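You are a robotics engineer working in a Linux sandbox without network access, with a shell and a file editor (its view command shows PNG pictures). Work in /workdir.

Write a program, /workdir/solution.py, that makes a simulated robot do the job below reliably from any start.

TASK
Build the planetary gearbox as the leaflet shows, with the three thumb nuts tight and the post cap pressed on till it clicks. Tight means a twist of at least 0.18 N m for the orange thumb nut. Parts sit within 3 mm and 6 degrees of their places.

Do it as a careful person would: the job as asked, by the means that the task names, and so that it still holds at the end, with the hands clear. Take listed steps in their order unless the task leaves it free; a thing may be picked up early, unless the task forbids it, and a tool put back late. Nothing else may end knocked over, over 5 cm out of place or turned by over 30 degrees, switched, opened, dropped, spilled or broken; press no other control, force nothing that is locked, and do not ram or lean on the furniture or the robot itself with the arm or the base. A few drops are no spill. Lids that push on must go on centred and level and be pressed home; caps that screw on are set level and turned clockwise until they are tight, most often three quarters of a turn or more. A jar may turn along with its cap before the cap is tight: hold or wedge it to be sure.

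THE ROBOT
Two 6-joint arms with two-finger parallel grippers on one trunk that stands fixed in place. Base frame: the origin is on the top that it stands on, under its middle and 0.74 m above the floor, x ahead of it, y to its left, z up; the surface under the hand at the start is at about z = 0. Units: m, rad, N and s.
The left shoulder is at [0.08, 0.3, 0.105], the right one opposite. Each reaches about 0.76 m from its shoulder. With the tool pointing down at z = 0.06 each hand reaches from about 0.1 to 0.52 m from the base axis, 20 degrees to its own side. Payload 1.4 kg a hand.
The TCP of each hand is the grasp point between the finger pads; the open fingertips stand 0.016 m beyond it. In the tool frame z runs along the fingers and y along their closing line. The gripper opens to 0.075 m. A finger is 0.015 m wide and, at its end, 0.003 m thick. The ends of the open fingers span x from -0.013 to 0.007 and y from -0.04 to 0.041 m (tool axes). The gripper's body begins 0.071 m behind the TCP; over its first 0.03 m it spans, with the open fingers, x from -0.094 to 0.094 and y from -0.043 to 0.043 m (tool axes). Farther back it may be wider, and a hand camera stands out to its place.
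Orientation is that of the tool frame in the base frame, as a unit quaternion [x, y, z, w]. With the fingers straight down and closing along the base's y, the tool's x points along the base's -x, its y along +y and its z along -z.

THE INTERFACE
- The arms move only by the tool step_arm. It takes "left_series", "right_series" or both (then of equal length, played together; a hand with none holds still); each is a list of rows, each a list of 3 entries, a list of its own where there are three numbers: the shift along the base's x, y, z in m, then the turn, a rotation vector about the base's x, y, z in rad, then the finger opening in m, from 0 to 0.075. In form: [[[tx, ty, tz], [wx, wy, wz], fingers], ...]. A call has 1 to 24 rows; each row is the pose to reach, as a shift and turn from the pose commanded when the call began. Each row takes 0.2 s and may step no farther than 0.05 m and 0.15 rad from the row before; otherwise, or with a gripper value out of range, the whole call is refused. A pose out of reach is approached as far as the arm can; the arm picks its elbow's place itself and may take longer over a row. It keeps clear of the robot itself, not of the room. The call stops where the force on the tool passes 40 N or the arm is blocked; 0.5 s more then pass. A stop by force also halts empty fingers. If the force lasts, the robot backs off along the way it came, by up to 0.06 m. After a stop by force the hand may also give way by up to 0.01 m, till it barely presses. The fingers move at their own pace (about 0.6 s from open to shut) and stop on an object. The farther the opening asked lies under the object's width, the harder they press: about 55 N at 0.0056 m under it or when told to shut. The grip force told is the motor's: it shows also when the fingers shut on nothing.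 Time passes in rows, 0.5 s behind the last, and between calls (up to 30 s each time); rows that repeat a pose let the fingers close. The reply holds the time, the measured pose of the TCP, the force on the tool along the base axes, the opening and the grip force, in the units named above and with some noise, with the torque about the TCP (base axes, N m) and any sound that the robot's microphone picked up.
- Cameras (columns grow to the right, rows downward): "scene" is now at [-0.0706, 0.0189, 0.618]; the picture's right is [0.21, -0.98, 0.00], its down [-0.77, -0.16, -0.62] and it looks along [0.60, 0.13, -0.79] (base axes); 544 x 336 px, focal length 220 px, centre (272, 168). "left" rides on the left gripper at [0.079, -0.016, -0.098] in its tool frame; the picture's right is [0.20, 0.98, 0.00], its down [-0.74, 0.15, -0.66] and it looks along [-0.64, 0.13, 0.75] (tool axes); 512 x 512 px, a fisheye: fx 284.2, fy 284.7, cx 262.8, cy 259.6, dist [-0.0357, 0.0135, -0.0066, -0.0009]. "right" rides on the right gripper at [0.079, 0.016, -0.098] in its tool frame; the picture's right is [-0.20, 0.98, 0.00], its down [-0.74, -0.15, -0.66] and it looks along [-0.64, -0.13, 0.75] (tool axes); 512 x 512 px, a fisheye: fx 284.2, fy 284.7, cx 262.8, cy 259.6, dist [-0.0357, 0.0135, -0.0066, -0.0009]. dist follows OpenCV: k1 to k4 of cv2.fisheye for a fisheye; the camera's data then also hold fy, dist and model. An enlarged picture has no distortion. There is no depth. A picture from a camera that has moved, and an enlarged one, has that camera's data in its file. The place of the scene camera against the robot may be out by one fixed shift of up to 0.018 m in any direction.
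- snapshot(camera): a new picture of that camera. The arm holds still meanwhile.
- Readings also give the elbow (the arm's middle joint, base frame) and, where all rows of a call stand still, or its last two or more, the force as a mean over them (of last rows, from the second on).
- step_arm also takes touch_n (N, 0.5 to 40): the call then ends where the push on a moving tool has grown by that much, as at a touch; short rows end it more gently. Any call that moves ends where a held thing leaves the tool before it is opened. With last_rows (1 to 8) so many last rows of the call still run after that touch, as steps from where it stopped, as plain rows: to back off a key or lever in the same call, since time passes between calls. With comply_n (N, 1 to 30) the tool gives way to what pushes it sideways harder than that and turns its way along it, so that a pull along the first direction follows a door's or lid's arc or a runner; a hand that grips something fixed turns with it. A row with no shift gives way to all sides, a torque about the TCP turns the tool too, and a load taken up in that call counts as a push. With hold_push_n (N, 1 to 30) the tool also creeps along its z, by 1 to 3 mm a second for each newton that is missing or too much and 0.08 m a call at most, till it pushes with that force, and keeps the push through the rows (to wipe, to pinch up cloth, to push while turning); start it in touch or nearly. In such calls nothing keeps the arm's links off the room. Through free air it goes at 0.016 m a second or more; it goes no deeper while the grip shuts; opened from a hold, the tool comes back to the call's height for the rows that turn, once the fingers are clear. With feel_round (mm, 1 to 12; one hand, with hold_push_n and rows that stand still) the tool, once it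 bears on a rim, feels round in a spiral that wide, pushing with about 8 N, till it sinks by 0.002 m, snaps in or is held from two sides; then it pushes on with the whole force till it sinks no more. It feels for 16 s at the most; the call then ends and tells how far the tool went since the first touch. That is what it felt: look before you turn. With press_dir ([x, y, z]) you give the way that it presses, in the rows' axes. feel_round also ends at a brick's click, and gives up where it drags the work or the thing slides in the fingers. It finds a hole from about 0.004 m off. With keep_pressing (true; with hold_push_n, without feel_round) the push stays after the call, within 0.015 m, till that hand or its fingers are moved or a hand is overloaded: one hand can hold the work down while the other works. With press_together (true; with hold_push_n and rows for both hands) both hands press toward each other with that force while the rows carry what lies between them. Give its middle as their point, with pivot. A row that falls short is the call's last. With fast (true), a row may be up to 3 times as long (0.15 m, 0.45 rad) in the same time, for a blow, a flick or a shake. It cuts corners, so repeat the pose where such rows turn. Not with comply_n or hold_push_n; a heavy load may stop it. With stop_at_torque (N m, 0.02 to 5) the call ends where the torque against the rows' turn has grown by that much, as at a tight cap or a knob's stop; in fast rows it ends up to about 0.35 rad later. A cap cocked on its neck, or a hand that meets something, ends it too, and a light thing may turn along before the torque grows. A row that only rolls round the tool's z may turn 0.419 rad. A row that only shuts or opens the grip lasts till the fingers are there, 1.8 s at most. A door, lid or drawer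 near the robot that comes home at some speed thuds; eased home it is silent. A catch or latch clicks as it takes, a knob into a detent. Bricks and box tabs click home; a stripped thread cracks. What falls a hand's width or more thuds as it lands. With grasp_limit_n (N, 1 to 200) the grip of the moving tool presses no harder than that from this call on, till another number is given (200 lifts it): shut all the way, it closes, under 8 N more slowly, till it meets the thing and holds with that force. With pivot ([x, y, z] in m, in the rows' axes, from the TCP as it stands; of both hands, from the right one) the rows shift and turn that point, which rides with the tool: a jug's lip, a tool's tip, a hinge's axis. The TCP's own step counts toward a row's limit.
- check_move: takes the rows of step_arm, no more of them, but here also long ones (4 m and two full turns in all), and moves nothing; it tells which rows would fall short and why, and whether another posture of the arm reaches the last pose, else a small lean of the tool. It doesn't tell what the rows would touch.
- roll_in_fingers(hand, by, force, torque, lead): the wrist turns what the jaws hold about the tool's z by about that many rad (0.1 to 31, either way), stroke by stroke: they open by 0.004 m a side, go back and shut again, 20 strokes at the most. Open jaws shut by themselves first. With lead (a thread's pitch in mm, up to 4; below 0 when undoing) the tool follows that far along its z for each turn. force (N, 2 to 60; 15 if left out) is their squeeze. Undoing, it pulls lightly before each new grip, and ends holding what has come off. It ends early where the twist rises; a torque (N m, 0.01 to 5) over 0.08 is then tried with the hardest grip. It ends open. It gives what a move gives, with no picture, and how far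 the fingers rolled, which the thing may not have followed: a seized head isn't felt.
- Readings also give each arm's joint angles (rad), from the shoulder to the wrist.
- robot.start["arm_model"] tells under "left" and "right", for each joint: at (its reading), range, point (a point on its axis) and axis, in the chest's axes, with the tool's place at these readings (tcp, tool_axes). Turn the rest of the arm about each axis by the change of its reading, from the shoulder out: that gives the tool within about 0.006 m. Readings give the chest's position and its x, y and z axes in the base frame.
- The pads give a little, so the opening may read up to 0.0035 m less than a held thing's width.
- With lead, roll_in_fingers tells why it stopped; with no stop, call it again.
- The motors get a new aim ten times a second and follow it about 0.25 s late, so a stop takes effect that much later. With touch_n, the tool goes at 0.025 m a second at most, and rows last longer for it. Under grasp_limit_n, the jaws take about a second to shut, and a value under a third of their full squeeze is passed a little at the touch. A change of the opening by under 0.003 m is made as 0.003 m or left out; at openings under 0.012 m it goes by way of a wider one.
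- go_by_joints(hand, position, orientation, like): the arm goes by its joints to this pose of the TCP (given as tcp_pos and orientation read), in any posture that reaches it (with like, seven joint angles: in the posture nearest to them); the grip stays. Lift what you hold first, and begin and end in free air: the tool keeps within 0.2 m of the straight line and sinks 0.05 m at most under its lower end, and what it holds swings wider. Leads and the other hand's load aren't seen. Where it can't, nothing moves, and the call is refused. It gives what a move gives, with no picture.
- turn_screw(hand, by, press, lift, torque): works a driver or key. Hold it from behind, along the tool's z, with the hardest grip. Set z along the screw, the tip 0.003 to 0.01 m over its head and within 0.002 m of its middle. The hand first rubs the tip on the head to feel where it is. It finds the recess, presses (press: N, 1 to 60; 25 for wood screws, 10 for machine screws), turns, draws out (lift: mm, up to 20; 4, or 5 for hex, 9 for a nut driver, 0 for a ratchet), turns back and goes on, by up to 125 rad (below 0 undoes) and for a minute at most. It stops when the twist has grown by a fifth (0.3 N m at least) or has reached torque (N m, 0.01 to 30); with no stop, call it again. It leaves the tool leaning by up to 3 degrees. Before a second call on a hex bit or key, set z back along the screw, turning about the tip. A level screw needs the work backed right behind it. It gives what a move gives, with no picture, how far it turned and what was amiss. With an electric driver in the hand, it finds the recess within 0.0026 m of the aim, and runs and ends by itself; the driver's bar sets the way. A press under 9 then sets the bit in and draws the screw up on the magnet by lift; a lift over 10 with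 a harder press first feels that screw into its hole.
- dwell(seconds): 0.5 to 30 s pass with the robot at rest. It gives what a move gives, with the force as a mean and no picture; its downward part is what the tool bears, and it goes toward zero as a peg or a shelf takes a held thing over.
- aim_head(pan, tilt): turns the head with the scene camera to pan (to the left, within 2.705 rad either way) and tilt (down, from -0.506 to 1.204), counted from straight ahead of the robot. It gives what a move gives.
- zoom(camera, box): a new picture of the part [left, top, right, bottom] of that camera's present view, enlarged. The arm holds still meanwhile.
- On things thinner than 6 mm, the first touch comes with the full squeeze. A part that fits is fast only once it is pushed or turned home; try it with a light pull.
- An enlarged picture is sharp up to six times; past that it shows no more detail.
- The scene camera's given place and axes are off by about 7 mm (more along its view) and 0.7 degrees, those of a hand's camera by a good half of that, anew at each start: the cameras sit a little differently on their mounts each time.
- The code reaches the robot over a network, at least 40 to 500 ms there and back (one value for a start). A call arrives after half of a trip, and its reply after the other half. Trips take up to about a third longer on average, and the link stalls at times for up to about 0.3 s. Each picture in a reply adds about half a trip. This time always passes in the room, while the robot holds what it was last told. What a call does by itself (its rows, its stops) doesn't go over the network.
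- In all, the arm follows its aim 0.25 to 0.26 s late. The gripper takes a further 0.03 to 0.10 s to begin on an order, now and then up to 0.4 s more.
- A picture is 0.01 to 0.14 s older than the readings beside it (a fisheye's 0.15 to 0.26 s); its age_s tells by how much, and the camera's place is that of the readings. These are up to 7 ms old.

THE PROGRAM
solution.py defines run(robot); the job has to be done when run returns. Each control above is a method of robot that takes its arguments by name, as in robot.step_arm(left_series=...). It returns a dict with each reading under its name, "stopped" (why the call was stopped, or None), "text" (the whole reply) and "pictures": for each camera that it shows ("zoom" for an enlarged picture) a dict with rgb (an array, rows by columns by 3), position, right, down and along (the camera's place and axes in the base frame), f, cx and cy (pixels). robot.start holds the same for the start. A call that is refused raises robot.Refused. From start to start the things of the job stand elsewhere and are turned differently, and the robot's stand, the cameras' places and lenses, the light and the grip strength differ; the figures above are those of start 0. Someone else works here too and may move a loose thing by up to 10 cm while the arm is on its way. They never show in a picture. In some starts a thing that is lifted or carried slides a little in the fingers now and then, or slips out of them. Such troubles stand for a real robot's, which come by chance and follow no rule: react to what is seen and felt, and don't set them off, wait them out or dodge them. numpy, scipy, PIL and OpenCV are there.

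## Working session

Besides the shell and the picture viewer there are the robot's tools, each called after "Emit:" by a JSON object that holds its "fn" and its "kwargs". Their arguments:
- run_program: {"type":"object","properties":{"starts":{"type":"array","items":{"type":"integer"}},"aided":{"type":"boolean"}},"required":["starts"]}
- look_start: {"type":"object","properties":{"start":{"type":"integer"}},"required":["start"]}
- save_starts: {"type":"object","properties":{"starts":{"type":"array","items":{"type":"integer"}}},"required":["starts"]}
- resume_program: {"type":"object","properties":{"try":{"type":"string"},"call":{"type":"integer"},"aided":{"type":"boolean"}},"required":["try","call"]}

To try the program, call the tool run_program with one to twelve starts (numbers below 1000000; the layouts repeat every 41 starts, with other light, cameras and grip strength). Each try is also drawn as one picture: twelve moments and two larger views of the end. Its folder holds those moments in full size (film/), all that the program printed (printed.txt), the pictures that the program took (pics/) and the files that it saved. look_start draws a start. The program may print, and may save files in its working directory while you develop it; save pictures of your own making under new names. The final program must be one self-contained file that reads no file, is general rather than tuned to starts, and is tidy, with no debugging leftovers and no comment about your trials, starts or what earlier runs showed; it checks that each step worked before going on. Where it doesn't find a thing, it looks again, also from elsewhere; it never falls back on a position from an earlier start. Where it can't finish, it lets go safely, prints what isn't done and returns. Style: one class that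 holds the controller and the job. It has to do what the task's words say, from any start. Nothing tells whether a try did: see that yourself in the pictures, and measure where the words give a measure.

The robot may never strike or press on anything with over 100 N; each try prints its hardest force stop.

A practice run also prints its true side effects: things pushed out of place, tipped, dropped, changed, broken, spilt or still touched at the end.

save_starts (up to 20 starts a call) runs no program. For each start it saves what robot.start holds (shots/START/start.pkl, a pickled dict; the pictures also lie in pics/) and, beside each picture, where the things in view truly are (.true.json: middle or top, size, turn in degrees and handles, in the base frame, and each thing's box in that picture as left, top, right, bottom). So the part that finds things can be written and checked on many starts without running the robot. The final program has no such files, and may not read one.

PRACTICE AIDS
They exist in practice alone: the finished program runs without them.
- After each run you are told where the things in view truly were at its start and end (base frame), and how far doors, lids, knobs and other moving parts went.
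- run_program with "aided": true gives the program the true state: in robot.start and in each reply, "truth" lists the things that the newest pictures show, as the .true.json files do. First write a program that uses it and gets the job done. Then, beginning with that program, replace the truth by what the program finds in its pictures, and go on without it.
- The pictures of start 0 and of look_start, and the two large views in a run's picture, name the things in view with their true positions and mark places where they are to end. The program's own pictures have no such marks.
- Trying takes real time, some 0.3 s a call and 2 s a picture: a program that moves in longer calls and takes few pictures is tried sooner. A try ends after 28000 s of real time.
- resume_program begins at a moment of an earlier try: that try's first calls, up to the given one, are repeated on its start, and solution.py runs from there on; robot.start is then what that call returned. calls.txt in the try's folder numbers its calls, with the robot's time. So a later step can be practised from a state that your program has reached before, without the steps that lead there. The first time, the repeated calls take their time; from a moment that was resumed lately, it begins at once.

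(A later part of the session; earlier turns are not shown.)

```bash
cd /workdir && cat src/s_plan.py src/i_kinds.py
```

```text
    # ------------------------------------------------------------ choosing grips

    def strain(self, arm, tool, opening, land, lift, least, guarded=True):
        """How awkward it is to bring the opened hand straight down by lift to a pose; infinite if it cannot be done."""
        postures = [angles_for(arm.shape, raised(tool, height), 0.05) for height in (0, lift)]
        if postures[0] is None or postures[1] is None:
            return np.inf
        points = apply(tool, hand_points(self.gripper, opening))
        room = room_in(land, points)
        if room < least or np.min(points[:, 2] - 0.1 * np.linalg.norm(points - tool[:3, 3], axis=1)) < -3.5 * MM:
            return np.inf
        outer, own = np.min([self.gaps(arm, angles) for angles in postures], 0)
        if outer < 0.004 or own < (-0.025 if guarded else GUARD_ZONE):
            return np.inf
        joints = min(joint_room(arm.shape, angles) for angles in postures)
        tried = sum(np.linalg.norm(difference(tool, other) * (40, 40, 40, 3, 3, 3)) < 1 for other in self.spoilt)
        shortfalls = np.clip([1 - room / (least + 3 * MM), 1 - outer / 0.035, 0.5 - own / 0.07, 1 - joints / 0.2], 0, 1)
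        strain = 2.5 * np.sum(shortfalls ** 2) + 0.15 * abs(postures[0][5]) + 0.4 * abs(postures[0][4]) + 2 * tried
        return strain + (self.guard_strain(arm, tool, postures[1], opening) if own < GUARD_ZONE else 0)

    def guard_strain(self, arm, tool, above, opening):
        """Ask whether the robot lets the hand come down to a pose near its body, and with how much play."""
        shifts = [np.r_[polar(play, way), -play / 2, 0, 0, 0] for play in (3 * MM, 7 * MM) for way in AROUND[::4]]
        around = [angles_for(arm.shape, nudged(tool, shift), 0.0) for shift in shifts]
        outside = with_wrist_at(arm.shape, above, max(0.26, wrist_place(arm.shape, above)[0]), 0.33)
        if outside is None or any(angles is None for angles in around):
            return np.inf
        barred = self.barred(arm, [*np.linspace(arm.aim, outside, 6)[1:], above, *around], opening)
        return np.inf if barred[5:12].any() else 1.5 * barred[12:].any()

    def pick_strains(self, arm, part, frame, wanted=None):
        """The strain of each grip on a part that stands in this pose."""
        land = relief(self.bodies(part) + self.fixtures() + [(part.kind.model, frame)], frame[:3, 3], 0.2, MM)
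        return np.array([np.inf if wanted is not None and not wanted[number] else grip.cost
                         + self.strain(arm, frame @ grip.tool, grip.width + PICK_SLACK, land, PICK_LIFT, 2.5 * MM)
                         for number, grip in enumerate(part.kind.grips)])

    def seat_strains(self, arm, kind, seats):
        """The strain of each grip (rows) at some copies of a seat (columns)."""
        land, known = relief(self.bodies(self.threaded), seats[0][:3, 3], 0.2, MM), {}
        strains, lift = np.zeros((len(kind.grips), len(seats))), CLEAR_HEIGHT - seats[0][2, 3]
        for column, frame in enumerate(seats):
            for row, grip in enumerate(kind.grips):
                tool = frame @ grip.tool
                key = tuple(np.rint(tool[:3].ravel() * 2000).astype(int))
                if key not in known:
                    known[key] = self.strain(arm, tool, grip.width + RELEASE_SLACK, land, lift, MM)
                strains[row, column] = known[key]
        return strains

    def moves_aside(self, part, grips):
        """Ways to take a part from where it is hard to get at, only to put it down again."""
        land = relief(self.bodies() + self.fixtures(), part.pose[:3, 3], 0.2, MM)
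        others = relief(self.bodies(part) + self.fixtures(), part.pose[:3, 3], 0.2, MM)
        return [(self.strain(arm, part.pose @ grip.tool, opening_for(grip, PICK_SLACK), land, PICK_LIFT, 2 * MM)
                 + grip.cost + hurdle(arm), arm, grip, None) for grip in grips
                if room_in(others, apply(part.pose, swept_points(part.kind, grip, self.gripper))) > 0
                for arm in self.arms.values()]

    def moves_to_seat(self, part, seat):
        """Ways to take a standing part to its seat; if these are awkward, also to a free spot first."""
        kind, arms, goals, options = part.kind, list(self.arms.values()), copies(part.kind, seat), []
        picks = [self.pick_strains(arm, part, part.pose) for arm in arms]
        seats = [self.seat_strains(arm, kind, goals) for arm in arms]
        for arm, pick, seating in zip(arms, picks, seats):
            row, column = np.unravel_index(np.argmin(pick[:, None] + seating), seating.shape)
            options.append((pick[row] + seating[row, column] + hurdle(arm), arm, kind.grips[row], goals[column]))
        if min(option[0] for option in options) > AWKWARD and np.min(picks) < np.inf:
            for frame in self.free_spots(part):
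                onward = min(np.min(self.pick_strains(arm, part, frame, seating.min(1) < np.inf) + seating.min(1))
                             + hurdle(arm) for arm, seating in zip(arms, seats))
                for arm, pick in zip(arms, picks) if onward < np.inf else ():
                    strains = pick + self.pick_strains(arm, part, frame, pick < np.inf)
                    options.append((0.6 * strains.min() + hurdle(arm) + onward + RELAY_STRAIN, arm,
                                    kind.grips[np.argmin(strains)], frame))
        return options + (self.moves_aside(part, sweeping_grips(kind)) if np.min(picks) > AWKWARD else [])

    def plan_move(self, part, seat):
        """The part to move, an arm, a grip and a goal: the seat, a spot on the mat, or None for wherever there is room.

        Where the given part is hemmed in, the one to move is its neighbour."""
        for mover in sorted(self.loose, key=lambda other: apart(other.pose, part.pose)):
            if apart(mover.pose, part.pose) > mover.kind.radius + part.kind.radius + 0.05:
                continue
            if tilt_of(mover.pose) > 0.1:
                options = self.moves_aside(mover, righting_grips(mover.kind, mover.pose, self.gripper))
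            else:
                options = self.moves_to_seat(part, seat) if mover is part else self.moves_aside(mover, mover.kind.grips)
            strain, arm, grip, goal = min(options, key=lambda option: option[0], default=(np.inf, None, None, None))
            if strain < np.inf:
                self.note('plan', mover.kind.name, arm.side, strain, goal, mover.pose, mover.pose @ grip.tool, grip.aside)
                return mover, arm, grip, goal
        self.forget(part)
        raise Setback('no hand can take the %s to its place' % part.kind.name)

    def resting_place(self, arm):
        """A free pose on the mat, as near upright as the hand can bring it, in which to let go of the held part."""
        part, land = arm.held, relief(self.bodies() + self.fixtures(), (0.3, 0.15), 0.6, 3 * MM)
        spots = [spot @ upright(0, 0, 0, yaw) for spot in self.free_spots(part, 24) for yaw in AROUND[::3]]
        axis, opening = part.in_hand[1, :3] * np.copysign(1, -part.in_hand[0, 2]), arm.width + 0.009
        for lean in np.arange(0, 3, 0.07):
            leaning = pose(rotation=turn(lean * axis))
            leaning = raised(leaning, -lowest(part.kind.model, leaning))
            if tilt_of(leaning @ inverse(part.in_hand)) < 2.25:
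                continue
            frames = [spot @ leaning for spot in spots]
            strains = [self.strain(arm, frame @ inverse(part.in_hand), opening, land, PICK_LIFT, 5 * MM, False)
                       + lean * abs(frame[:2, 2] @ unit((frame[:3, 3] - arm.shape.foot)[:2])) for frame in frames]
            if min(strains, default=np.inf) < 2.5:
                self.note('resting place', part.kind.name, lean, min(strains), frames[np.argmin(strains)])
                return frames[np.argmin(strains)]
        raise Setback('there is no place to put the %s down' % part.kind.name)

    def free_spots(self, part, count=16):
        """Some poses on the mat in which a part stands clear of all else."""
        mat, land = self.mat, relief(self.bodies(part) + self.fixtures(), (0.3, 0.15), 0.6, 3 * MM)
        frames = [upright(self.random.uniform(max(mat.near - 0.03, 0.15), mat.far - 0.06),
                          self.random.uniform(mat.right + 0.04, mat.left - 0.06), 0, self.random.uniform(0, FULL))
                  for _ in range(600)]
        rooms = [min(room_in(land, apply(frame, part.kind.dots[::9]) * (1, 1, 0)), 0.04) for frame in frames]
        merits = [room - 0.04 * abs(apart(frame, (self.base or part).pose) - 0.16) - 0.03 * apart(frame, part.pose)
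                  for room, frame in zip(rooms, frames)]
        return [frames[number] for number in np.argsort(merits)[::-1][:4 * count:4] if rooms[number] > 0.008]


# ---------------------------------------------------------------- the kinds of parts and the leaflet's steps

AROUND, BOTH_WAYS = np.arange(24) * FULL / 24, (0, np.pi)
GEARS, DRIVERS = ('planet', 'sun'), ('sun', 'crank')
# How much wider than a part the fingers open, and how far a finger may sweep it along.
PICK_SLACK, REGRIP_SLACK, RELEASE_SLACK, STROKE_SLACK, SWEEP = 0.012, 0.007, 0.005, 0.014, 0.015
NUT_SEAT, THREAD, PITCH = 0.066, 0.006, 0.001
SHOULDER = 0.0117  # The crank may tip over the sun's shoulder until the cap holds it down.
TILTS, RIGHTING_TILTS = (0.15, 0.0, 0.3, 0.45, 0.6, 0.78, -0.15, -0.3), (0.78, 0.62, 0.4, 0.15, -0.15, -0.4, -0.56)
# How a fallen part can lie: its tilt and the bearing of the side that is down, in degrees.
FALLEN = {'bearing': [(90, 0)], 'carrier': [(100.5, 90)], 'planet': [(90, 15), (119.5, 15), (180, 0)],
          'sun': [(99.5, 0)], 'nut': [(39.3, 0), (90, 0), (180, 0)],
          'crank': [(90, 76.8), (90, 283.2), (150, 172), (150, 188)], 'cap': [(90, 0), (180, 0)]}
# Where a fallen part is taken: a point and the width there, in mm.
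WAISTS = {'bearing': ((0, 0, 4.5), 30), 'carrier': ((0, -28, 5), 16), 'planet': ((0, 0, 8.5), 33.3),
          'sun': ((0, 0, 30), 23), 'nut': ((0, 0, 10.7), 25.5), 'crank': ((35, 0, 25), 15), 'cap': ((0, 0, 8), 20)}
# Name, place on the base, height of the seat and height at which the part meets its pin; in mm.
STEPS = [('bearing', (0, 0), 10, POST_TOP), ('carrier', (0, 0), 19, POST_TOP), ('ring', (0, 0), 10, STUD_TOP),
         *[('planet', pin, 26.5, 19 + PIN_TOP) for pin in PINS], ('sun', (0, 0), 26.5, POST_TOP),
         ('cover', (0, 0), 58, STUD_TOP), *[('nut', stud, 66, STUD_TOP) for stud in STUDS],
         ('crank', (0, 0), 67.5, 76.5), ('cap', (0, 0), 79, POST_TOP)]


def grip_places():
    """For each kind: the spot between the pads, the hand's heading, the width, the fingertips' height and a cost."""
    def round_grips(width, floor):
        return [((0, 0), yaw, width, floor, 0) for yaw in AROUND]

    def across_arms(radius, phase, cost):
        return [(polar(radius, arm), arm + way, 16, 1.3, cost) for arm in THIRDS + phase for way in BOTH_WAYS]

    return {
        'base': [], 'bearing': round_grips(30, 1.5), 'planet': round_grips(18, 15.5), 'sun': round_grips(23, 29),
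        'nut': round_grips(25.5, 5.5), 'cap': round_grips(20, 3), 'cover': across_arms(32, 0, 0),
        'carrier': [(polar(-12, arm), arm + np.pi / 2 + way, 52, 1.3, 0) for arm in THIRDS for way in BOTH_WAYS]
        + across_arms(20, np.pi, 0.8),
        'ring': [(stud, at + way + yaw + np.pi / 2, 16.9, 32.7, 0.8 * abs(yaw)) for stud, at in zip(STUDS, THIRDS)
                 for way in BOTH_WAYS for yaw in np.linspace(-0.75, 0.75, 7)],
        'crank': [((0, 0), yaw + way, 31, 1.5, 0.3 * abs(yaw)) for yaw in np.linspace(-0.6, 0.6, 7)
                  for way in BOTH_WAYS]}


def make_grip(spot, yaw, width, floor, cost, tilt):
    """A grip, with the tool's pose in the part's frame."""
    rotation, pinch = hand_pose((0, 0, 0), yaw, tilt)[:3, :3], np.array([0.5 + 5 * tilt, 0, 12])
    height = floor + 3.5 * np.cos(tilt) + ((7 if tilt > 0 else -4.5) - pinch[0]) * np.sin(tilt)
    return SimpleNamespace(tool=pose((np.r_[spot, height] - rotation @ pinch) * MM, rotation), width=width * MM,
                           aside=0.0, cost=cost + 1.5 * abs(tilt - TILTS[0]) + 2 * max(-tilt, 0))


def opening_for(grip, slack):
    return grip.width + 2 * abs(grip.aside) + slack


def sweeping_grips(kind):
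    """Grips that begin off to one side, so that one finger sweeps the part to the middle as the hand shuts."""
    grips = [SimpleNamespace(tool=grip.tool @ pose((0, aside, 0)), width=grip.width, aside=aside, cost=grip.cost + 2.5)
             for grip in kind.grips for aside in (-SWEEP, SWEEP)]
    return [grip for grip in grips if opening_for(grip, PICK_SLACK) <= OPEN]


def swept_points(kind, grip, gripper):
    """Points, in the part's frame, that the fingers pass as they shut, and those of the part if it is swept along."""
    fingers = [hand_points(gripper, grip.width + share * abs(grip.aside)) for share in (0, 1)]
    part = [apply(inverse(grip.tool), kind.dots) + (0, grip.aside, 0)] if grip.aside else []
    return apply(grip.tool, np.concatenate(fingers + part))


def righting_grips(kind, frame, gripper):
    """Grips on a fallen part whose closing line is level and square to the part's axis."""
    waist, width = WAISTS[kind.name]
    *spot, height = apply(frame, np.multiply(waist, MM)) / MM
    yaws = np.arctan2(frame[1, 2], frame[0, 2]) + (np.array(BOTH_WAYS) if on_its_side(frame) else AROUND)
    grips = [make_grip(spot, yaw, width, max(height - 7, 1.5), 0, tilt) for yaw in yaws for tilt in RIGHTING_TILTS]
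    for grip in grips:
        grip.tool = inverse(frame) @ grip.tool
        grip.cost = 3 * abs(np.arctan2(-grip.tool[2, 0], -grip.tool[2, 2]) - 0.11)
    hand = hand_points(gripper, (width + 2) * MM)
    return [grip for grip in grips if not filled(kind.model, apply(grip.tool, hand)).any()]


def lowest(model, frame):
    return apply(frame, model.points)[:, 2].min()


def fallen_pose(model, tilt, bearing):
    """The pose of a part that lies like this, with its middle over the origin."""
    frame = pose(rotation=turn((0, np.radians(tilt), 0)) @ turn((0, 0, -np.radians(bearing))))
    return pose(-np.r_[apply(frame, model.skin.mean(0))[:2], lowest(model, frame)]) @ frame


def make_kinds():
    """What is known of each kind of part. Its outline repeats after one turn, and its details after another."""
    plain, third = ['plain', 'dark'], FULL / 3
    looks = {'base': (plain, 20, FULL / 4, FULL), 'bearing': (['red', *plain], 1, 0, 0),
             'carrier': (['yellow', 'plain'], 3, third, third), 'ring': (['blue'], 3, third, third),
             'planet': (plain, 7, 0, FULL / 12), 'sun': (['red'], 8, 0, FULL / 4), 'cover': (plain, 4, third, third),
             'nut': (['orange'], 4, 0, 0), 'crank': (['green'], 3, FULL, FULL), 'cap': (['dark'], 7, 0, 0)}
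    trials = {name: [upright(0, 0, 0, yaw) for yaw in np.linspace(-0.08, 0.08, 9)]
              for name in ('carrier', 'ring', 'cover', 'crank')}
    trials['base'] = [upright(0, 9 * MM, 0, yaw + less) @ upright(0, -9 * MM)
                      for yaw in AROUND[::6] for less in np.linspace(-0.06, 0.06, 7)]
    for name, count in (('planet', 6), ('sun', 18), ('nut', 5)):
        trials[name] = [upright(0, 0, 0, np.radians(5 * step)) for step in range(count)]
    leans = [upright(SHOULDER, 0) @ pose(rotation=turn((0, lean, 0))) @ upright(-SHOULDER, 0)
             for lean in (0, 0.1, 0.2, 0.3)]
    kinds, places = {}, grip_places()
    for name, shape in part_shapes().items():
        colours, thinnest, outline_period, period = looks[name]
        model = make_model(*shape)
        kinds[name] = SimpleNamespace(
            name=name, model=model, colours=colours, thinnest=thinnest * MM, outline_period=outline_period,
            period=period, trials=trials.get(name, [np.eye(4)]), dots=thinned(model.skin, 1.4 * MM),
            area=model.voxels.any(0).sum() * model.cell ** 2, height=model.points[:, 2].max(),
            radius=np.linalg.norm(model.points[:, :2], axis=1).max(), pressed=name in ('bearing', 'cap'),
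            standoff=THREAD * (name == 'nut'), wide=name in ('ring', 'cover'),
            leans=leans if name == 'crank' else leans[:1],
            grips=[make_grip(*place, tilt) for place in places[name] for tilt in TILTS], middle=model.skin.mean(0),
            rests=[np.eye(4)], falls=[fallen_pose(model, *way) for way in FALLEN.get(name, ())])
    return kinds


def copies(kind, frame):
    """The poses in which a part looks just as it does in this one."""
    yaws = np.arange(0, FULL - 0.01, kind.period) if kind.period else AROUND
    return [frame @ upright(0, 0, 0, yaw) for yaw in yaws]


def copy_like(kind, frame, other):
    """The copy of a pose that is turned most like another pose."""
    yaw = yaw_of(inverse(frame) @ other)
    return frame @ upright(0, 0, 0, yaw - wrapped(yaw, kind.period) if kind.period else yaw)
```

```bash
cd /workdir && cat dev/offline.py && cat src/r_look.py && ls runs/045_start36 runs/045_start36/pics | head -40
```

```text
exec(open('/workdir/dev/harness.py').read())
import io
class Fake:
    Refused=RuntimeError
    def __init__(s,start): s.start=start;s.log=[0];s.offset=0;s.notes=io.StringIO();s.fits=io.BytesIO();s.t0=time.time();s.t=0
def offline(run,n):
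    d=pickle.load(open('/workdir/runs/%s/states.pkl'%run,'rb'));g=Dev(Fake(d['start']));g.restore(d[n]);g.barred=lambda arm,postures,opening:np.zeros(len(postures),bool);return g

    # ------------------------------------------------------------ finding the parts

    def fingers(self, arm):
        """The fingers as bodies that block the camera's view."""
        return [(model, self.tool(arm) @ pose((0, side * arm.width / 2, 0)))
                for model, side in zip(self.gripper.blockers, (1, -1))]

    def blockers(self, arm, without=None):
        """All that is known to block a hand camera's view."""
        held = [] if arm.held in (None, without) else [(arm.held.kind.model, self.tool(arm) @ arm.held.in_hand)]
        return self.fingers(arm) + held + self.bodies(without)

    def examine(self, arm, kind, guess, part=None):
        """Look closely where a part is thought to be. Returns its pose, or None if it is not there."""
        middle = apply(guess, kind.middle)
        view = self.view(arm, middle, max(0.05, kind.radius + 0.02))
        others = self.blockers(arm, part)
        floor = floor_map(view, arm.tint, middle, kind.radius + 0.07, 1.2 * MM, others)
        trials = []
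        for rest in kind.rests:
            found = [frame for score, frame in sightings(floor, kind, rest)
                     if score > 0.3 and np.linalg.norm(apply(frame, kind.middle) - middle) < 0.03]
            if found and tilt_of(rest) < 0.1:
                trials.append(([found[0] @ trial for trial in kind.trials], 0.35))
            elif found:
                for way in AROUND[::4] if on_its_side(rest) else [0]:
                    yaws = way + np.linspace(-0.5, 0.5, 11)
                    trials.append(([found[0] @ inverse(rest) @ upright(0, 0, 0, yaw) @ rest for yaw in yaws], 0.42))
        if part is not None:
            trials.append(([guess @ trial for trial in kind.trials] if tilt_of(guess) < 0.1 else [guess], 0.42))
        best = (None, 0.0)
        for frames, needed in trials:
            score, frame = slide(view, kind.model, frames, others, 0.009)
            fallen = on_its_side(frame)
            if fallen:
                frames = [spun(frame, yaw) @ roll for yaw in np.linspace(-0.1, 0.1, 5) for roll in kind.trials]
                score, frame = slide(view, kind.model, frames, others, 0.004)
            if score < 0.2:
                continue
            doubt = (0.01, 0.01, 0.001 * fallen, 0.05 * fallen, 0.05 * fallen, 0.2)
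            frame, confirmed = fit_pose([view], kind.model, frame, doubt, others, (7, 4, 3, 2, 2))
            self.note('examine', kind.name, view, frame, confirmed, others, score, needed)
            expected = part is not None and frame[:3, 2] @ guess[:3, 2] > 0.9
            merit = len(visible_edges(view, kind.model, frame, others)[0]) * (confirmed - 0.3 + 0.06 * expected)
            if confirmed > needed and merit > best[1]:
                best = (frame, merit)
            if confirmed > 0.55 and len(kind.rests) == 1:
                break
        return best[0]

    def lacking(self, kind):
        """How many parts of a kind are not accounted for."""
        known = [self.base, *self.mounted, self.threaded, *self.loose, *[arm.held for arm in self.arms.values()]]
        needed = max(1, [step[0] for step in STEPS].count(kind.name))
        return needed - sum(part is not None and part.kind is kind for part in known)

    def on_table(self, x, y):
        """Whether a part may stand at a place."""
        free = (x < self.mat.far + 0.025) | (self.beside_leaflet(x, y) > 0)
        return free & (x > -0.12) & (y < self.mat.left + 0.1)

    def look_round(self, arm, centre, half):
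        """Note the parts round a spot that are not known to stand there."""
        floor = floor_map(self.view(arm), arm.tint, centre, half, 1.5 * MM, self.blockers(arm) + self.fixtures())
        kinds = [kind for kind in self.kinds.values()
                 if self.lacking(kind) > 0 or any(part.kind is kind for part in self.loose)]
        guesses = [(score, guess, kind) for kind in kinds for rest in kind.rests
                   for score, guess in sightings(floor, kind, rest)
                   if score > (0.35 if self.lacking(kind) > 0 else 0.55) and self.on_table(*guess[:2, 3])]
        examined = []
        for _, guess, kind in sorted(guesses, key=lambda entry: -entry[0] - 3 * entry[2].radius):
            middle = apply(guess, kind.middle) * (1, 1, 0)
            if room_in(relief(self.bodies(), middle, 0.02, 2 * MM), middle[None]) < 0.006 or any(
                    other is kind and np.linalg.norm(spot - middle) < 0.015 for other, spot in examined):
                continue
            examined.append((kind, middle))
            frame = self.examine(arm, kind, guess)
            if frame is None:
                continue
            part = SimpleNamespace(kind=kind, pose=frame, seat=None, in_hand=None)
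            if kind.name == 'base':
                self.base = part
                self.move_base(frame)
                continue
            if self.lacking(kind) <= 0:
                for other in [other for other in self.loose if other.kind is kind and apart(other.pose, frame) < 0.13]:
                    self.confirm(arm, other)
            self.loose.append(part)

    def confirm(self, arm, part):
        """Measure a loose part anew, and forget it if it is gone. Tells whether it is there."""
        frame = self.examine(arm, part.kind, part.pose, part)
        if frame is None:
            self.forget(part)
        else:
            part.pose = copy_like(part.kind, frame, part.pose)
        return frame is not None

    def forget(self, part):
        """Drop a part from the known ones, and keep in mind where to look for it."""
        self.loose, self.lost_at = [other for other in self.loose if other is not part], part.pose[:3, 3]

    def move_base(self, frame):
        """Note a new pose of the base and of all that is on it."""
        self.base.pose = frame
        for part in self.mounted + [self.threaded] * (self.threaded is not None):
            part.pose = frame @ part.seat

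    def search(self, done, near=None):
        """Look over the table from ever new places, first round a spot if one is given, until done() holds."""
        mat = self.mat
        spots = table_spots(-0.05, mat.far + 0.14, mat.right - 0.07, mat.left + 0.09)
        spots = spots[self.on_table(spots[:, 0] - 0.015, spots[:, 1])]
        worth = np.where(spots[:, 0] > 0.08, 1.0, 0.3)
        if near is not None:
            worth = worth * (1 + 30 * np.exp(-np.sum((spots - near)[:, :2] ** 2, 1) / 0.1 ** 2))
        for side, farthest in (('left', 0.38), ('left', 0.42), ('right', 0.38), ('left', 0.32)):
            arm, unseen = self.arms[side], worth.copy()
            if done() or (side == 'right' and mat.right > -0.1):
                continue
            self.prepare(arm)
            postures, shown = self.lookouts(arm, spots, farthest)
            while not done() and len(postures) and (shown @ unseen).max() > 0.5:
                best = np.argmax(shown @ unseen)
                unseen[shown[best]] = 0
                with suppress(Setback):
                    self.travel(arm, postures[best])
                    self.rest()
                    self.look_round(arm, spots[shown[best]].mean(0), 0.27)
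        return done()

    def prepare(self, arm):
        """Measure an arm before it is first used."""
        if arm.tint is None:
            self.calibrate(arm)
runs/045_start36:
calls.txt
film
film.png
fits.pkl
log.pkl
notes.txt
pics
printed.txt
solution.py
states.pkl

runs/045_start36/pics:
000_left.json
000_left.png
000_right.json
000_right.png
000_scene.json
000_scene.png
005_scene.json
005_scene.png
009_left.json
009_left.png
013_left.json
013_left.png
018_left.json
018_left.png
023_left.json
023_left.png
028_left.json
028_left.png
031_left.json
031_left.png
035_left.json
035_left.png
038_left.json
038_left.png
042_left.json
042_left.png
046_left.json
```

```bash
cd /workdir && cat src/t_move.py
```

```text
    # ------------------------------------------------------------ picking and placing

    def pick(self, arm, part, grip):
        """Take a part and lift it."""
        kind, planned = part.kind, part.pose
        self.spoilt.append(planned @ grip.tool)
        self.travel(arm, self.posture(arm, raised(planned @ grip.tool, PICK_LIFT)))
        self.set_fingers(arm, OPEN)
        self.rest()
        there = self.confirm(arm, part)
        self.look_round(arm, planned[:3, 3], 0.18)
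        if not there or np.linalg.norm(difference(part.pose, planned) * (1, 1, 1, 0.03, 0.03, 0.03)) > 0.005:
            self.spoilt.pop()
            raise Setback('the %s is not where it was' % kind.name)
        try:
            self.take_hold(arm, part, grip, PICK_SLACK)
        finally:
            self.forget(part)
        self.lost_at = None
        self.glide(arm, raised(arm.goal, PICK_LIFT))

    def take_hold(self, arm, part, grip, slack):
        """Come straight down round a part and shut the fingers on it."""
        kind, tool, opening = part.kind, part.pose @ grip.tool, opening_for(grip, slack)
        land = relief(self.bodies() + self.fixtures(), tool[:3, 3], 0.2, MM)
        if self.strain(arm, tool, opening, land, 0, slack / 8) == np.inf:
            raise Setback('there is no room for the fingers at the %s' % kind.name)
        self.set_fingers(arm, opening)
        self.glide(arm, raised(tool, kind.height + 0.008))
        self.glide(arm, raised(tool, 0.009))
        for height in (0.006, 0.003, 0.001, 0):
            self.creep(arm, raised(tool, height), 0.8)
        self.note('at pick', kind.name, difference(self.tool(arm), tool))
        self.set_fingers(arm, 0.0)
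        self.note('width', kind.name, arm.width - grip.width)
        if not -0.005 < arm.width - grip.width < 0.002:
            self.let_go(arm, grip.width + slack - RELEASE_SLACK, PICK_LIFT)
            raise Setback('the grip on the %s failed' % kind.name)
        part.in_hand = inverse(self.tool(arm)) @ part.pose
        part.in_hand[1, 3] = inverse(grip.tool)[1, 3] + grip.aside
        arm.held = part

    def let_go(self, arm, width, lift):
        """Take off the push, open the fingers just enough and draw them straight up."""
        arm.held = None
        self.relax(arm)
        self.set_fingers(arm, width + RELEASE_SLACK)
        self.glide(arm, raised(arm.goal, lift))

    def measure_held(self, arm, view):
        """Refine how the held part sits in the fingers; if it has slid, search more widely."""
        part, tool = arm.held, self.tool(arm)
        model, others = part.kind.model, self.blockers(arm, part)
        prior, pinch = tool @ part.in_hand, tool @ pose((0, 0, 0.012))
        frame, confirmed = fit_pose([view], model, prior, (0.002, 0.002, 0.001, 0.05, 0.05, 0.05), others)
        sight = unit(apply(prior, part.kind.middle) - view.frame[:3, 3])
        right = unit(np.cross(view.frame[:3, 1], sight))
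        for lean in (0, 0.04, -0.04, 0.08, -0.08, 0.13, -0.13, 0.19, -0.19, 0.26, -0.26):
            if confirmed > (0.52 if lean else 0.65):
                break
            trials = [pinch @ pose(rotation=turn((0, lean, yaw))) @ inverse(pinch) @ prior
                      for yaw in np.linspace(-0.14, 0.14, 9)]
            _, trial = slide(view, model, trials, others, 0.008, np.array([right, np.cross(sight, right)]))
            fit = fit_pose([view], model, trial, (0.003, 0.003, 0.002, 0.08, 0.08, 0.08), others, prior=prior)
            frame, confirmed = fit if fit[1] > confirmed + 0.01 else (frame, confirmed)
        self.note('held', part.kind.name, view, frame, confirmed, others, difference(frame, prior))
        if confirmed < 0.35:
            raise Setback('the %s is not in the fingers as it was' % part.kind.name)
        part.in_hand = inverse(tool) @ frame

    def measure_base(self, arm):
        """Refine the base's pose; if it has slid, search more widely. Returns the pose as seen here, and the view."""
        base, doubt = self.base, (0.004, 0.004, 0.0005, 0.002, 0.002, 0.03)
        view = self.view(arm, apply(base.pose, (0, 0, 0.04)), 0.1)
        model, others = base.kind.model, self.blockers(arm, base)
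        frame, confirmed = fit_pose([view], model, base.pose, doubt, others)
        guide = next((part for part in self.mounted if part.kind.name == 'cover'), base)
        for reach in (0.008, 0.025):
            if confirmed > 0.55:
                break
            trial, hiding = guide.pose, self.blockers(arm, guide)
            for span in (reach, 0.004):
                trials = [trial @ upright(0, 0, 0, yaw) for yaw in np.linspace(-12, 12, 17) * span]
                _, trial = slide(view, guide.kind.model, trials, hiding, span)
            trial, _ = fit_pose([view], guide.kind.model, trial, doubt, hiding)
            fit = fit_pose([view], model, trial @ inverse(guide.pose) @ base.pose, doubt, others)
            frame, confirmed = fit if fit[1] > confirmed + 0.02 else (frame, confirmed)
        self.note('base', 'base', view, frame, confirmed, others, difference(frame, base.pose))
        if confirmed < 0.33:
            self.lost_at, self.base = base.pose[:3, 3], None
            raise Setback('the base is not where it was')
        self.move_base(upright(*frame[:2, 3], 0, yaw_of(frame)))
        return frame, view

    def line_up(self, arm, seat, entry):
        """Measure the held part and its pin in one picture. Returns the tool's pose that seats the part."""
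        part = arm.held
        self.rest()
        base, wide = self.measure_base(arm)
        tip = apply(base @ seat, (entry - seat[2, 3]) * UP)
        view = self.view(arm, (tip + apply(self.tool(arm) @ part.in_hand, part.kind.height / 2 * UP)) / 2,
                         max(0.04, part.kind.radius + 0.015))
        self.measure_held(arm, view)
        others = self.blockers(arm, self.base)
        fine, _ = fit_pose([view], self.base.kind.model, base, (0.0005, 0.0005, 0, 0, 0, 0.002), others, (5, 3, 2, 2))
        self.note('fine', 'base', view, fine, _, others, difference(fine, base))
        if part.kind.name == 'planet':
            self.measure_swing(arm, [wide, view], fine, 'carrier')
        elif part.kind.name == 'crank' and (self.tool(arm) @ part.in_hand)[2, 3] > entry + 0.02:
            self.measure_swing(arm, [wide, view], fine, 'sun')
        seat = copy_like(part.kind, self.present_seat(part.kind, seat), inverse(fine) @ self.tool(arm) @ part.in_hand)
        return fine @ seat @ inverse(part.in_hand)

    def present_seat(self, kind, seat):
        """Where a seat is by now: those of the gears go with the carrier, and the crank's with the sun."""
        if kind.name == 'planet':
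            swing = self.swing_of('carrier')
            return upright(0, 0, 0, swing) @ seat @ upright(0, 0, 0, -3 * swing)
        if kind.name == 'sun':
            return seat @ upright(0, 0, 0, 4 * self.swing_of('carrier'))
        return seat @ upright(0, 0, 0, self.swing_of('sun')) if kind.name == 'crank' else seat

    def mounted_part(self, name):
        return next(part for part in self.mounted if part.kind.name == name)

    def swing_of(self, name):
        """How far a mounted part that can turn on the post is turned from its place."""
        part = self.mounted_part(name)
        return wrapped(yaw_of(part.seat), part.kind.period)

    def set_swing(self, name, swing):
        """Note that a part has turned on the post, and with the carrier its planets."""
        change = swing - self.swing_of(name)
        for part in self.mounted:
            if part.kind.name == name:
                part.seat = upright(0, 0, 0, change) @ part.seat
            elif (name, part.kind.name) == ('carrier', 'planet'):
                part.seat = upright(0, 0, 0, change) @ part.seat @ upright(0, 0, 0, -3 * change)
        self.move_base(self.base.pose)

    def measure_swing(self, arm, views, base, name):
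        """Refine how far a mounted part is turned on the post; in doubt it has stayed as it was."""
        part = self.mounted_part(name)
        others, doubt, yaws = self.blockers(arm, part), (0.0004, 0.0004, 0, 0, 0, 0.05), (0, 0.08, -0.08, 0.18, -0.18)
        fits = [fit_pose(views, part.kind.model, base @ part.seat @ upright(0, 0, 0, yaw), doubt, others)
                for yaw in yaws]
        frame, confirmed = fits[np.argmax([fit[1] - 0.3 * abs(yaw) for fit, yaw in zip(fits, yaws)])]
        self.note('swing', name, views[0], frame, confirmed, others, difference(frame, base @ part.seat))
        if confirmed > 0.3:
            self.set_swing(name, wrapped(yaw_of(inverse(base) @ frame), part.kind.period))

    def height_over(self, arm, goal):
        """How much higher the held part is than it would be with the tool at the goal."""
        point = arm.held.in_hand[:3, 3]
        return (apply(self.tool(arm), point) - apply(goal, point))[2]

    def turned_goal(self, arm, goal, yaw):
        """The tool's pose that turns the held part by so much about its own axis."""
        return goal @ arm.held.in_hand @ upright(0, 0, 0, yaw) @ inverse(arm.held.in_hand)

    def lower(self, arm, goal, bottom, stride, push, level=0.0):
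        """Sink the held part to a height over the goal with no more than that push. Tells whether it got there."""
        height, force, clicks = (arm.goal[:3, 3] - goal[:3, 3])[2], 0, self.clicks
        snaps = arm.held.kind.name == 'cap'
        while self.height_over(arm, goal) > bottom + 0.8 * MM and not (snaps and self.clicks > clicks):
            lag = self.height_over(arm, arm.goal)
            if (force > push - 2 and lag > 0.6 * push / STIFFNESS) or lag > 1.8 * push / STIFFNESS:
                return False
            left = (push - force) / STIFFNESS + MM if lag > MM else stride
            height -= max(min(stride, left, self.height_over(arm, goal) - bottom), MM)
            force = self.creep(arm, raised(goal, height), level, 0.5 * (lag < 0.8 * MM))[arm.side + '_wrist_force'][2]
            self.note('lower', self.height_over(arm, goal), difference(self.tool(arm) @ pose(arm.held.in_hand[:3, 3]), arm.goal @ pose(arm.held.in_hand[:3, 3])), force, self.clicks)
        return True

    def thread_on(self, arm, goal, seat, entry):
        """Hover just over the pin, look again and come down. Returns the newest goal and whether the pin is in."""
        kind, rise, point = arm.held.kind, entry - seat[2, 3], pose(arm.held.in_hand[:3, 3])
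        self.glide(arm, raised(goal, rise + 0.011), 0.2)
        for height in (7, 4.5, 3.5):
            self.creep(arm, raised(goal, rise + height * MM), 0.8)
        for _ in range(4):
            goal = self.line_up(arm, seat, entry)
            miss = difference(self.tool(arm) @ point, goal @ point)
            self.note('seen', self.height_over(arm, goal) - rise, miss)
            if np.linalg.norm(miss[:2]) + kind.wide * kind.radius * abs(miss[5]) < 1.4 * MM:
                break
            for _ in range(2):
                self.creep(arm, raised(goal, rise + 0.003), 0.8)
        for height, level, down in ((2.2, 0.8, 0.8), (0.7, 0.6, 0), (-1.3, 0, 0), (-3.3, 0, 0), (-5, 0, 0)):
            self.creep(arm, raised(goal, rise + height * MM), level, down)
            self.note('feel', height, self.height_over(arm, goal) - rise, difference(self.tool(arm) @ point, arm.goal @ point))
            if self.height_over(arm, goal) + 0.25 * max(self.height_over(arm, arm.goal), 0) < rise - 2 * MM:
                return goal, True
        return goal, False

    def work_down(self, arm, goal):
        """Push the threaded part down to its seat. A gear whose teeth butt is eased, turned and tried again."""
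        kind = arm.held.kind
        push, bottom = (FIRM_PUSH, -9 * MM) if kind.pressed else (LIGHT_PUSH, kind.standoff - 3 * MM)
        for yaw in (0, 0.13, -0.13, 0.26, -0.26) if kind.name in GEARS else (0,):
            aim = self.turned_goal(arm, goal, yaw)
            if yaw:
                self.note('twist', yaw)
                height = self.height_over(arm, goal) + 1.5 * MM
                self.creep(arm, raised(arm.goal, height - (arm.goal[2, 3] - goal[2, 3])))
                self.creep(arm, raised(aim, height))
            if self.lower(arm, aim, 0.004 if kind.pressed else 0.018, 7 * MM, push):
                self.lower(arm, aim, bottom, 3 * MM, push)
            if self.height_over(arm, goal) < 11 * MM:
                break

    def turn_back(self, arm, goal):
        """Turn the seated sun or crank, and with it the whole train of gears, to where the leaflet shows it."""
        yaw = wrapped(yaw_of(inverse(self.base.pose) @ self.tool(arm) @ arm.held.in_hand), arm.held.kind.period)
        self.note('turn back', yaw)
        if abs(yaw) > 0.03 and self.height_over(arm, goal) < 4 * MM:
            self.relax(arm)
            self.glide(arm, self.turned_goal(arm, raised(arm.goal, 1.5 * MM), -yaw), 0.3)

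    def leave_on_pin(self, arm, goal, seat):
        """Bring the threaded part down as far as it goes, and let go of it."""
        part, kind = arm.held, arm.held.kind
        with suppress(Setback):
            self.work_down(arm, goal)
            if kind.name in DRIVERS:
                self.turn_back(arm, goal)
        height = seat[2, 3] + arm.goal[2, 3] - goal[2, 3]
        part.pose = self.tool(arm) @ part.in_hand
        part.seat, self.threaded = inverse(self.base.pose) @ part.pose, part
        self.let_go(arm, arm.width + 0.0015, max(0.02, CLEAR_HEIGHT - kind.standoff - height))

    def insert(self, arm, seat, entry):
        """Thread the held part onto its pin and leave it at its seat."""
        part, rise = arm.held, entry - seat[2, 3]
        goal = self.base.pose @ self.present_seat(part.kind, seat) @ inverse(part.in_hand)
        self.spoilt.append(goal)
        self.travel(arm, self.posture(arm, raised(goal, CLEAR_HEIGHT - seat[2, 3])))
        goal = self.line_up(arm, seat, entry)
        self.glide(arm, raised(goal, self.height_over(arm, goal) - 0.003))
        for _ in range(6):
            goal, threaded = self.thread_on(arm, goal, seat, entry)
            if threaded and (part.kind.pressed or self.lower(arm, goal, rise - 4.5 * MM, 2 * MM, LIGHT_PUSH)):
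                return self.leave_on_pin(arm, goal, seat)
            self.note('jam', self.height_over(arm, goal) - rise)
            self.glide(arm, raised(goal, rise + 0.014), 0.15)
        raise Setback('the %s does not go onto its pin' % part.kind.name)

    def put_down(self, arm, frame):
        """Stand the held part on the table. One that is let go at a slant has to be looked for again."""
        part = arm.held
        self.travel(arm, self.posture(arm, raised(frame @ inverse(part.in_hand), PICK_LIFT)))
        self.rest()
        with suppress(Setback):
            self.measure_held(arm, self.view(arm, apply(self.tool(arm) @ part.in_hand, part.kind.height / 2 * UP),
                                             max(0.04, part.kind.radius + 0.015)))
        goal = frame @ inverse(part.in_hand)
        goal = raised(goal, max(0, -apply(goal, hand_points(self.gripper, arm.width))[:, 2].min()))
        self.glide(arm, raised(goal, 0.008))
        self.lower(arm, goal, -3 * MM, 2 * MM, 5, 0.6)
        part.pose = frame
        self.loose.append(part)
        if tilt_of(frame) > 0.05:
            self.forget(part)
        self.let_go(arm, arm.width + 0.004, PICK_LIFT)
```

```bash
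cd /workdir && cat src/u_fix.py src/v_job.py
```

```text
    # ------------------------------------------------------------ the nuts

    def stroke_plan(self, nut):
        """The arm, the grip and the first and last heading of the longest clockwise stroke that there is at a nut."""
        land, best = relief(self.bodies(), nut[:3, 3], 0.2, MM), (0.3, None)
        headings = np.arange(72) * FULL / 36
        for arm, tilt in product(self.ready_arms(), TILTS[:5]):
            grip, first, roll = make_grip((0, 0), 0, 25.5, 5, 0, tilt), None, 0
            tools = [nut @ upright(0, 0, 0, heading) @ grip.tool for heading in headings[:36]]
            free = [self.strain(arm, tool, grip.width + STROKE_SLACK, land, NUT_LIFT, 3 * MM) < np.inf
                    for tool in tools]
            for heading, tool, can in zip(headings, tools * 2, free * 2):
                if not can:
                    first = None
                    continue
                if first is None or abs(self.posture(arm, tool)[5] - roll) > 1:
                    first = heading
                roll = self.posture(arm, tool)[5]
                merit = (heading - first) * (1 - 0.8 * tilt) * (0.8 if self.parked(arm) else 1)
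                best = max(best, (merit, (arm, grip, heading, first)), key=lambda option: option[0])
        if best[1] is None:
            raise Setback('no hand can turn at the nut')
        return best[1]

    def wind(self, arm, stroke, first, last, pace):
        """Turn the hand along a stroke from one heading to another. Returns the twist that it then exerts."""
        path = self.paced(arm, lambda share: self.posture(arm, stroke(first + share * (last - first))), pace)
        return self.follow(arm, path)[arm.side + '_moment'][2]

    def grip_nut(self, arm, part, grip, heading):
        """Look where the nut is by now, and shut the fingers on it. Returns its pose at its seat."""
        self.rest()
        base, _ = self.measure_base(arm)
        nut = upright(*apply(base, part.seat[:3, 3])[:2], NUT_SEAT)
        for _ in range(4):
            self.creep(arm, nut @ upright(0, 0, 0, heading) @ grip.tool, 0.7)
            if apart(self.tool(arm), arm.goal) < 1.3 * MM:
                break
        self.note('at nut', difference(self.tool(arm), arm.goal))
        self.allow_for_sag(arm)
        self.set_fingers(arm, 0.0)
        if abs(arm.width - grip.width) > 0.005:
            raise Setback('the nut is not on its stud')
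        return nut

    def twists(self):
        """The twist after each step at the present nut, less that of the free thread."""
        twists = np.array([twist for _, twist in self.strokes])
        return twists - np.clip(np.median(twists[:10]), 0.02, 0.1)

    def nut_is_tight(self):
        """Whether the last steps met a high twist, or a lasting one."""
        twists = self.twists()
        return np.sum(twists[-3:] > TIGHT_TWIST) >= 2 or twists[-6:].mean() > 0.75 * TIGHT_TWIST

    def turn_nut(self, arm, stroke, first, last):
        """One stroke: at one go while much of the thread is left, then in steps that get small as the twist rises.

        Returns the heading at which the stroke ended."""
        heading = first
        while heading > last + 0.05 and not self.nut_is_tight():
            wound = np.cumsum([step for step, _ in self.strokes])
            step = 0.1 if np.any(self.twists()[wound > wound[-1] - 0.45] > SEAT_TWIST) else 0.4
            step = min(max(step, FULL * (THREAD / PITCH - 1) - wound[-1]), heading - last)
            self.strokes.append([step, IDLE_STEP[1]])
            self.strokes[-1][1] = self.wind(arm, stroke, heading, heading - step, min(5 * step, WIND_PACE))
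            self.note('turn', wound[-1], step, self.strokes[-1][1], difference(self.tool(arm), arm.goal))
            heading -= step
        return heading

    def tighten(self, part):
        """Run a nut down its thread stroke by stroke, until it is tight. A base that creeps away is led back."""
        def stroke(heading):
            pull = np.clip((home - nut)[:3, 3], -MOST_PULL, MOST_PULL) * (first - heading) / (first - last)
            return pose(pull) @ nut @ upright(0, 0, 0, heading) @ grip.tool

        home = nut = upright(*part.pose[:2, 3], NUT_SEAT)
        arm, grip, first, last = self.stroke_plan(nut)
        self.note('stroke', arm.side, first, last, grip.cost)
        self.travel(arm, self.posture(arm, raised(stroke(first), NUT_LIFT)))
        self.set_fingers(arm, grip.width + STROKE_SLACK)
        self.glide(arm, stroke(first))
        self.strokes += [IDLE_STEP] * 2
        for _ in range(int(1.5 * FULL * THREAD / PITCH / (first - last)) + 2):
            nut = self.grip_nut(arm, part, grip, first)
            self.note('pull', difference(nut, home))
            heading = self.turn_nut(arm, stroke, first, last)
            self.set_fingers(arm, grip.width + STROKE_SLACK)
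            self.wind(arm, stroke, heading, first, WIND_PACE)
            if self.nut_is_tight():
                return self.glide(arm, raised(arm.goal, NUT_LIFT))
        raise Setback('the nut does not get tight')

    # ------------------------------------------------------------ the job

    def hover_over(self, kind, frame):
        """Bring a hand over a place on the base, as if to take a part from there. Returns the arm and the grip."""
        land = relief(self.bodies(self.threaded) + [(kind.model, frame)], frame[:3, 3], 0.2, MM)
        lift = max(CLEAR_HEIGHT - frame[2, 3], 0.02)
        options = [(self.strain(arm, frame @ grip.tool, grip.width + REGRIP_SLACK, land, lift, MM) + grip.cost
                    + self.parked(arm), arm, grip) for arm in self.ready_arms() for grip in kind.grips]
        strain, arm, grip = min(options, key=lambda option: option[0])
        if strain == np.inf:
            raise Setback('no hand reaches the place of the %s' % kind.name)
        self.spoilt.append(frame @ grip.tool)
        self.travel(arm, self.posture(arm, raised(frame @ grip.tool, lift)))
        return arm, grip

    def look_at_pin(self, arm, kind, seat, entry):
        """The likeliest pose on the base of a part that is on its pin, and how well the picture confirms it."""
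        self.set_fingers(arm, OPEN)
        self.rest()
        base, wide = self.measure_base(arm)
        best, play = (None, -1.0), 3 if kind.name == 'crank' else 1
        doubt = (0.0005 * play, 0.0005 * play, 0.004, 0.02 * play, 0.02 * play, 0.1)
        for heights in (np.unique([0, kind.standoff]), np.arange(0, entry - seat[2, 3], 0.007)):
            view = self.view(arm, apply(base @ seat, (kind.height / 2 + np.mean(heights)) * UP),
                             max(0.04, kind.radius + 0.015) + np.ptp(heights) / 3)
            if kind.name == 'planet':
                self.measure_swing(arm, [wide, view], base, 'carrier')
            others = self.blockers(arm, self.threaded)
            for height, lean in product(heights, kind.leans):
                trials = [base @ raised(self.present_seat(kind, seat), height) @ trial @ lean for trial in kind.trials]
                _, frame = slide(view, kind.model, trials, others, 0.004, np.array([UP, 0.2 * view.frame[:3, 0]]))
                fit = fit_pose([view], kind.model, frame, doubt, others, (8, 5, 3, 2, 2))
                best = max(best, fit, key=lambda option: option[1])
            self.note('on pin', kind.name, view, *best, others, difference(best[0], base @ seat))
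            if best[1] > 0.5:
                break
        return inverse(base) @ best[0], best[1]

    def find_on_pin(self, kind, seat, entry):
        """Look from above for a part on its pin, in doubt from several sides. Returns it, or None."""
        above = raised(self.base.pose @ seat, CLEAR_HEIGHT - seat[2, 3] + 0.02)
        looks = [self.look_at_pin(arm, kind, seat, entry) for arm in self.ready_arms()
                 if apart(self.tool(arm), above) < kind.radius + 0.02]
        while len(looks) < 2 + (self.lost_at is None) and not any(confirmed > 0.5 for _, confirmed in looks):
            looks.append(self.look_at_pin(self.hover_over(kind, self.base.pose @ seat)[0], kind, seat, entry))
        frame, confirmed = max(looks, key=lambda look: look[1])
        if confirmed < (0.36 if self.lost_at is None else 0.48):
            return None
        return SimpleNamespace(kind=kind, pose=self.base.pose @ frame, seat=frame, in_hand=None)

    def insist(self, kind, done):
        """Search until done() holds, twice over if need be."""
        if not (self.search(done, self.lost_at) or self.search(done)):
            raise Failure('the %s is not to be found' % kind.name)

    def fetch(self, kind, seat):
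        """Pick up a part so that it can go to its seat. Returns the arm and the part's pose on the base."""
        for _ in range(8):
            self.insist(kind, lambda: any(part.kind is kind for part in self.loose))
            part = min((part for part in self.loose if part.kind is kind),
                       key=lambda part: apart(part.pose, self.base.pose) - tilt_of(part.pose))
            part, arm, grip, goal = self.plan_move(part, self.base.pose @ seat)
            if arm.tint is None:
                self.prepare(arm)
                continue
            self.pick(arm, part, grip)
            if goal is not None and goal[2, 3] > MM:
                return arm, inverse(self.base.pose) @ goal
            self.put_down(arm, self.resting_place(arm) if goal is None else goal)
        raise Setback('the %s could not be taken in a good grip' % kind.name)

    def press_home(self, part, seat):
        """Take hold of a part that is on its pin, and bring it down and round to its place."""
        seat = copy_like(part.kind, self.present_seat(part.kind, seat), part.seat)
        part.seat = upright(*part.seat[:3, 3], yaw_of(part.seat))
        self.move_base(self.base.pose)
        arm, grip = self.hover_over(part.kind, part.pose)
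        self.take_hold(arm, part, grip, REGRIP_SLACK)
        self.threaded = None
        self.leave_on_pin(arm, self.base.pose @ upright(*seat[:3, 3], yaw_of(part.seat)) @ inverse(part.in_hand), seat)

    def back_off(self):
        """After a setback: draw the hand up, find the base if it is gone, and stand what is held on the table."""
        working = [arm for arm in self.ready_arms() if not self.parked(arm)]
        for arm in working:
            if arm.held is None and arm.opening == 0:
                self.set_fingers(arm, min(arm.width + RELEASE_SLACK, OPEN))
            near = self.base is None or apart(self.tool(arm), self.base.pose) < 0.18
            with suppress(Setback):
                self.glide(arm, raised(self.tool(arm), max(0.01, (0.135 if near else 0.07) - self.tool(arm)[2, 3])))
        self.search(lambda: self.base is not None, self.lost_at)
        for arm in working:
            if arm.held is not None:
                self.put_down(arm, self.resting_place(arm))
            self.set_fingers(arm, OPEN)
            self.rest()
            self.look_round(arm, self.tool(arm)[:3, 3] * (1, 1, 0), 0.2)
        self.insist(self.kinds['base'], lambda: self.base is not None)

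    def count_as_mounted(self, part, seat):
        """From now on the part goes with the base, and its colours are among the base's."""
        part.seat = upright(*self.present_seat(part.kind, seat)[:3, 3], yaw_of(part.seat))
        self.mounted.append(part)
        self.move_base(self.base.pose)
        self.base.kind.colours = self.base.kind.colours + part.kind.colours
        self.threaded = self.lost_at = None

    def mount(self, name, place, height, entry):
        """One step of the leaflet, until the part is seen at its seat and is fast where it has to be."""
        kind, seat, entry = self.kinds[name], upright(*np.multiply(place, MM), height * MM), entry * MM
        self.spoilt, self.strokes, self.clicks = [], [IDLE_STEP], 0
        upset = touched = False
        retouches = 0
        for _ in range(20):
            try:
                if upset:
                    self.back_off()
                    upset = False
                if touched and (self.threaded is not None or self.lacking(kind) > 0):
                    self.threaded = self.find_on_pin(kind, seat, entry)
                    self.insist(kind, lambda: self.lacking(kind) <= 0)
                part = self.threaded
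                if part is None:
                    arm, goal = self.fetch(kind, seat)
                    touched = True
                    self.insert(arm, goal, entry)
                    continue
                rise = part.seat[2, 3] - seat[2, 3] - SHOULDER * np.sin(tilt_of(part.seat)) - 2 * MM
                askew = name in DRIVERS and abs(wrapped(yaw_of(part.seat), kind.period)) > 0.065
                flaw = 'is turned from its place' if askew else name == 'cap' and not self.clicks and 'has not clicked'
                if rise > kind.standoff or (flaw and retouches < 2):
                    retouches += 1
                    self.press_home(part, seat)
                elif name == 'nut' and (rise > 0 or not self.nut_is_tight()):
                    self.tighten(part)
                else:
                    if flaw:
                        print('The %s is on its seat, but it %s.' % (name, flaw))
                    return self.count_as_mounted(part, seat)
            except Setback as setback:
                print('Setback: %s.' % setback)
                self.note('SETBACK', setback)
                upset, kind.rests = True, kind.rests[:1] + kind.falls
        raise Failure('the %s could not be mounted' % name)

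    def survey(self):
        """Find the mat, measure the left arm on it and look for all the parts."""
        self.find_mat()
        self.prepare(self.arms['left'])
        self.search(lambda: all(self.lacking(kind) <= 0 for kind in self.kinds.values()))
        self.insist(self.kinds['base'], lambda: self.base is not None)

    def build(self):
        """The whole job. The hands end parked, and what is not done is printed."""
        try:
            self.survey()
            for step in STEPS:
                self.mount(*step)
            print('The gearbox is built.')
        except (Setback, Failure) as failure:
            left = ', '.join(step[0] for step in STEPS[len(self.mounted):])
            print('Stopped because %s. Not done: %s.' % (failure, left))
            if self.ready_arms():
                with suppress(Setback, Failure):
                    self.back_off()
        for arm in self.ready_arms():
            with suppress(Setback):
                self.park(arm)
```

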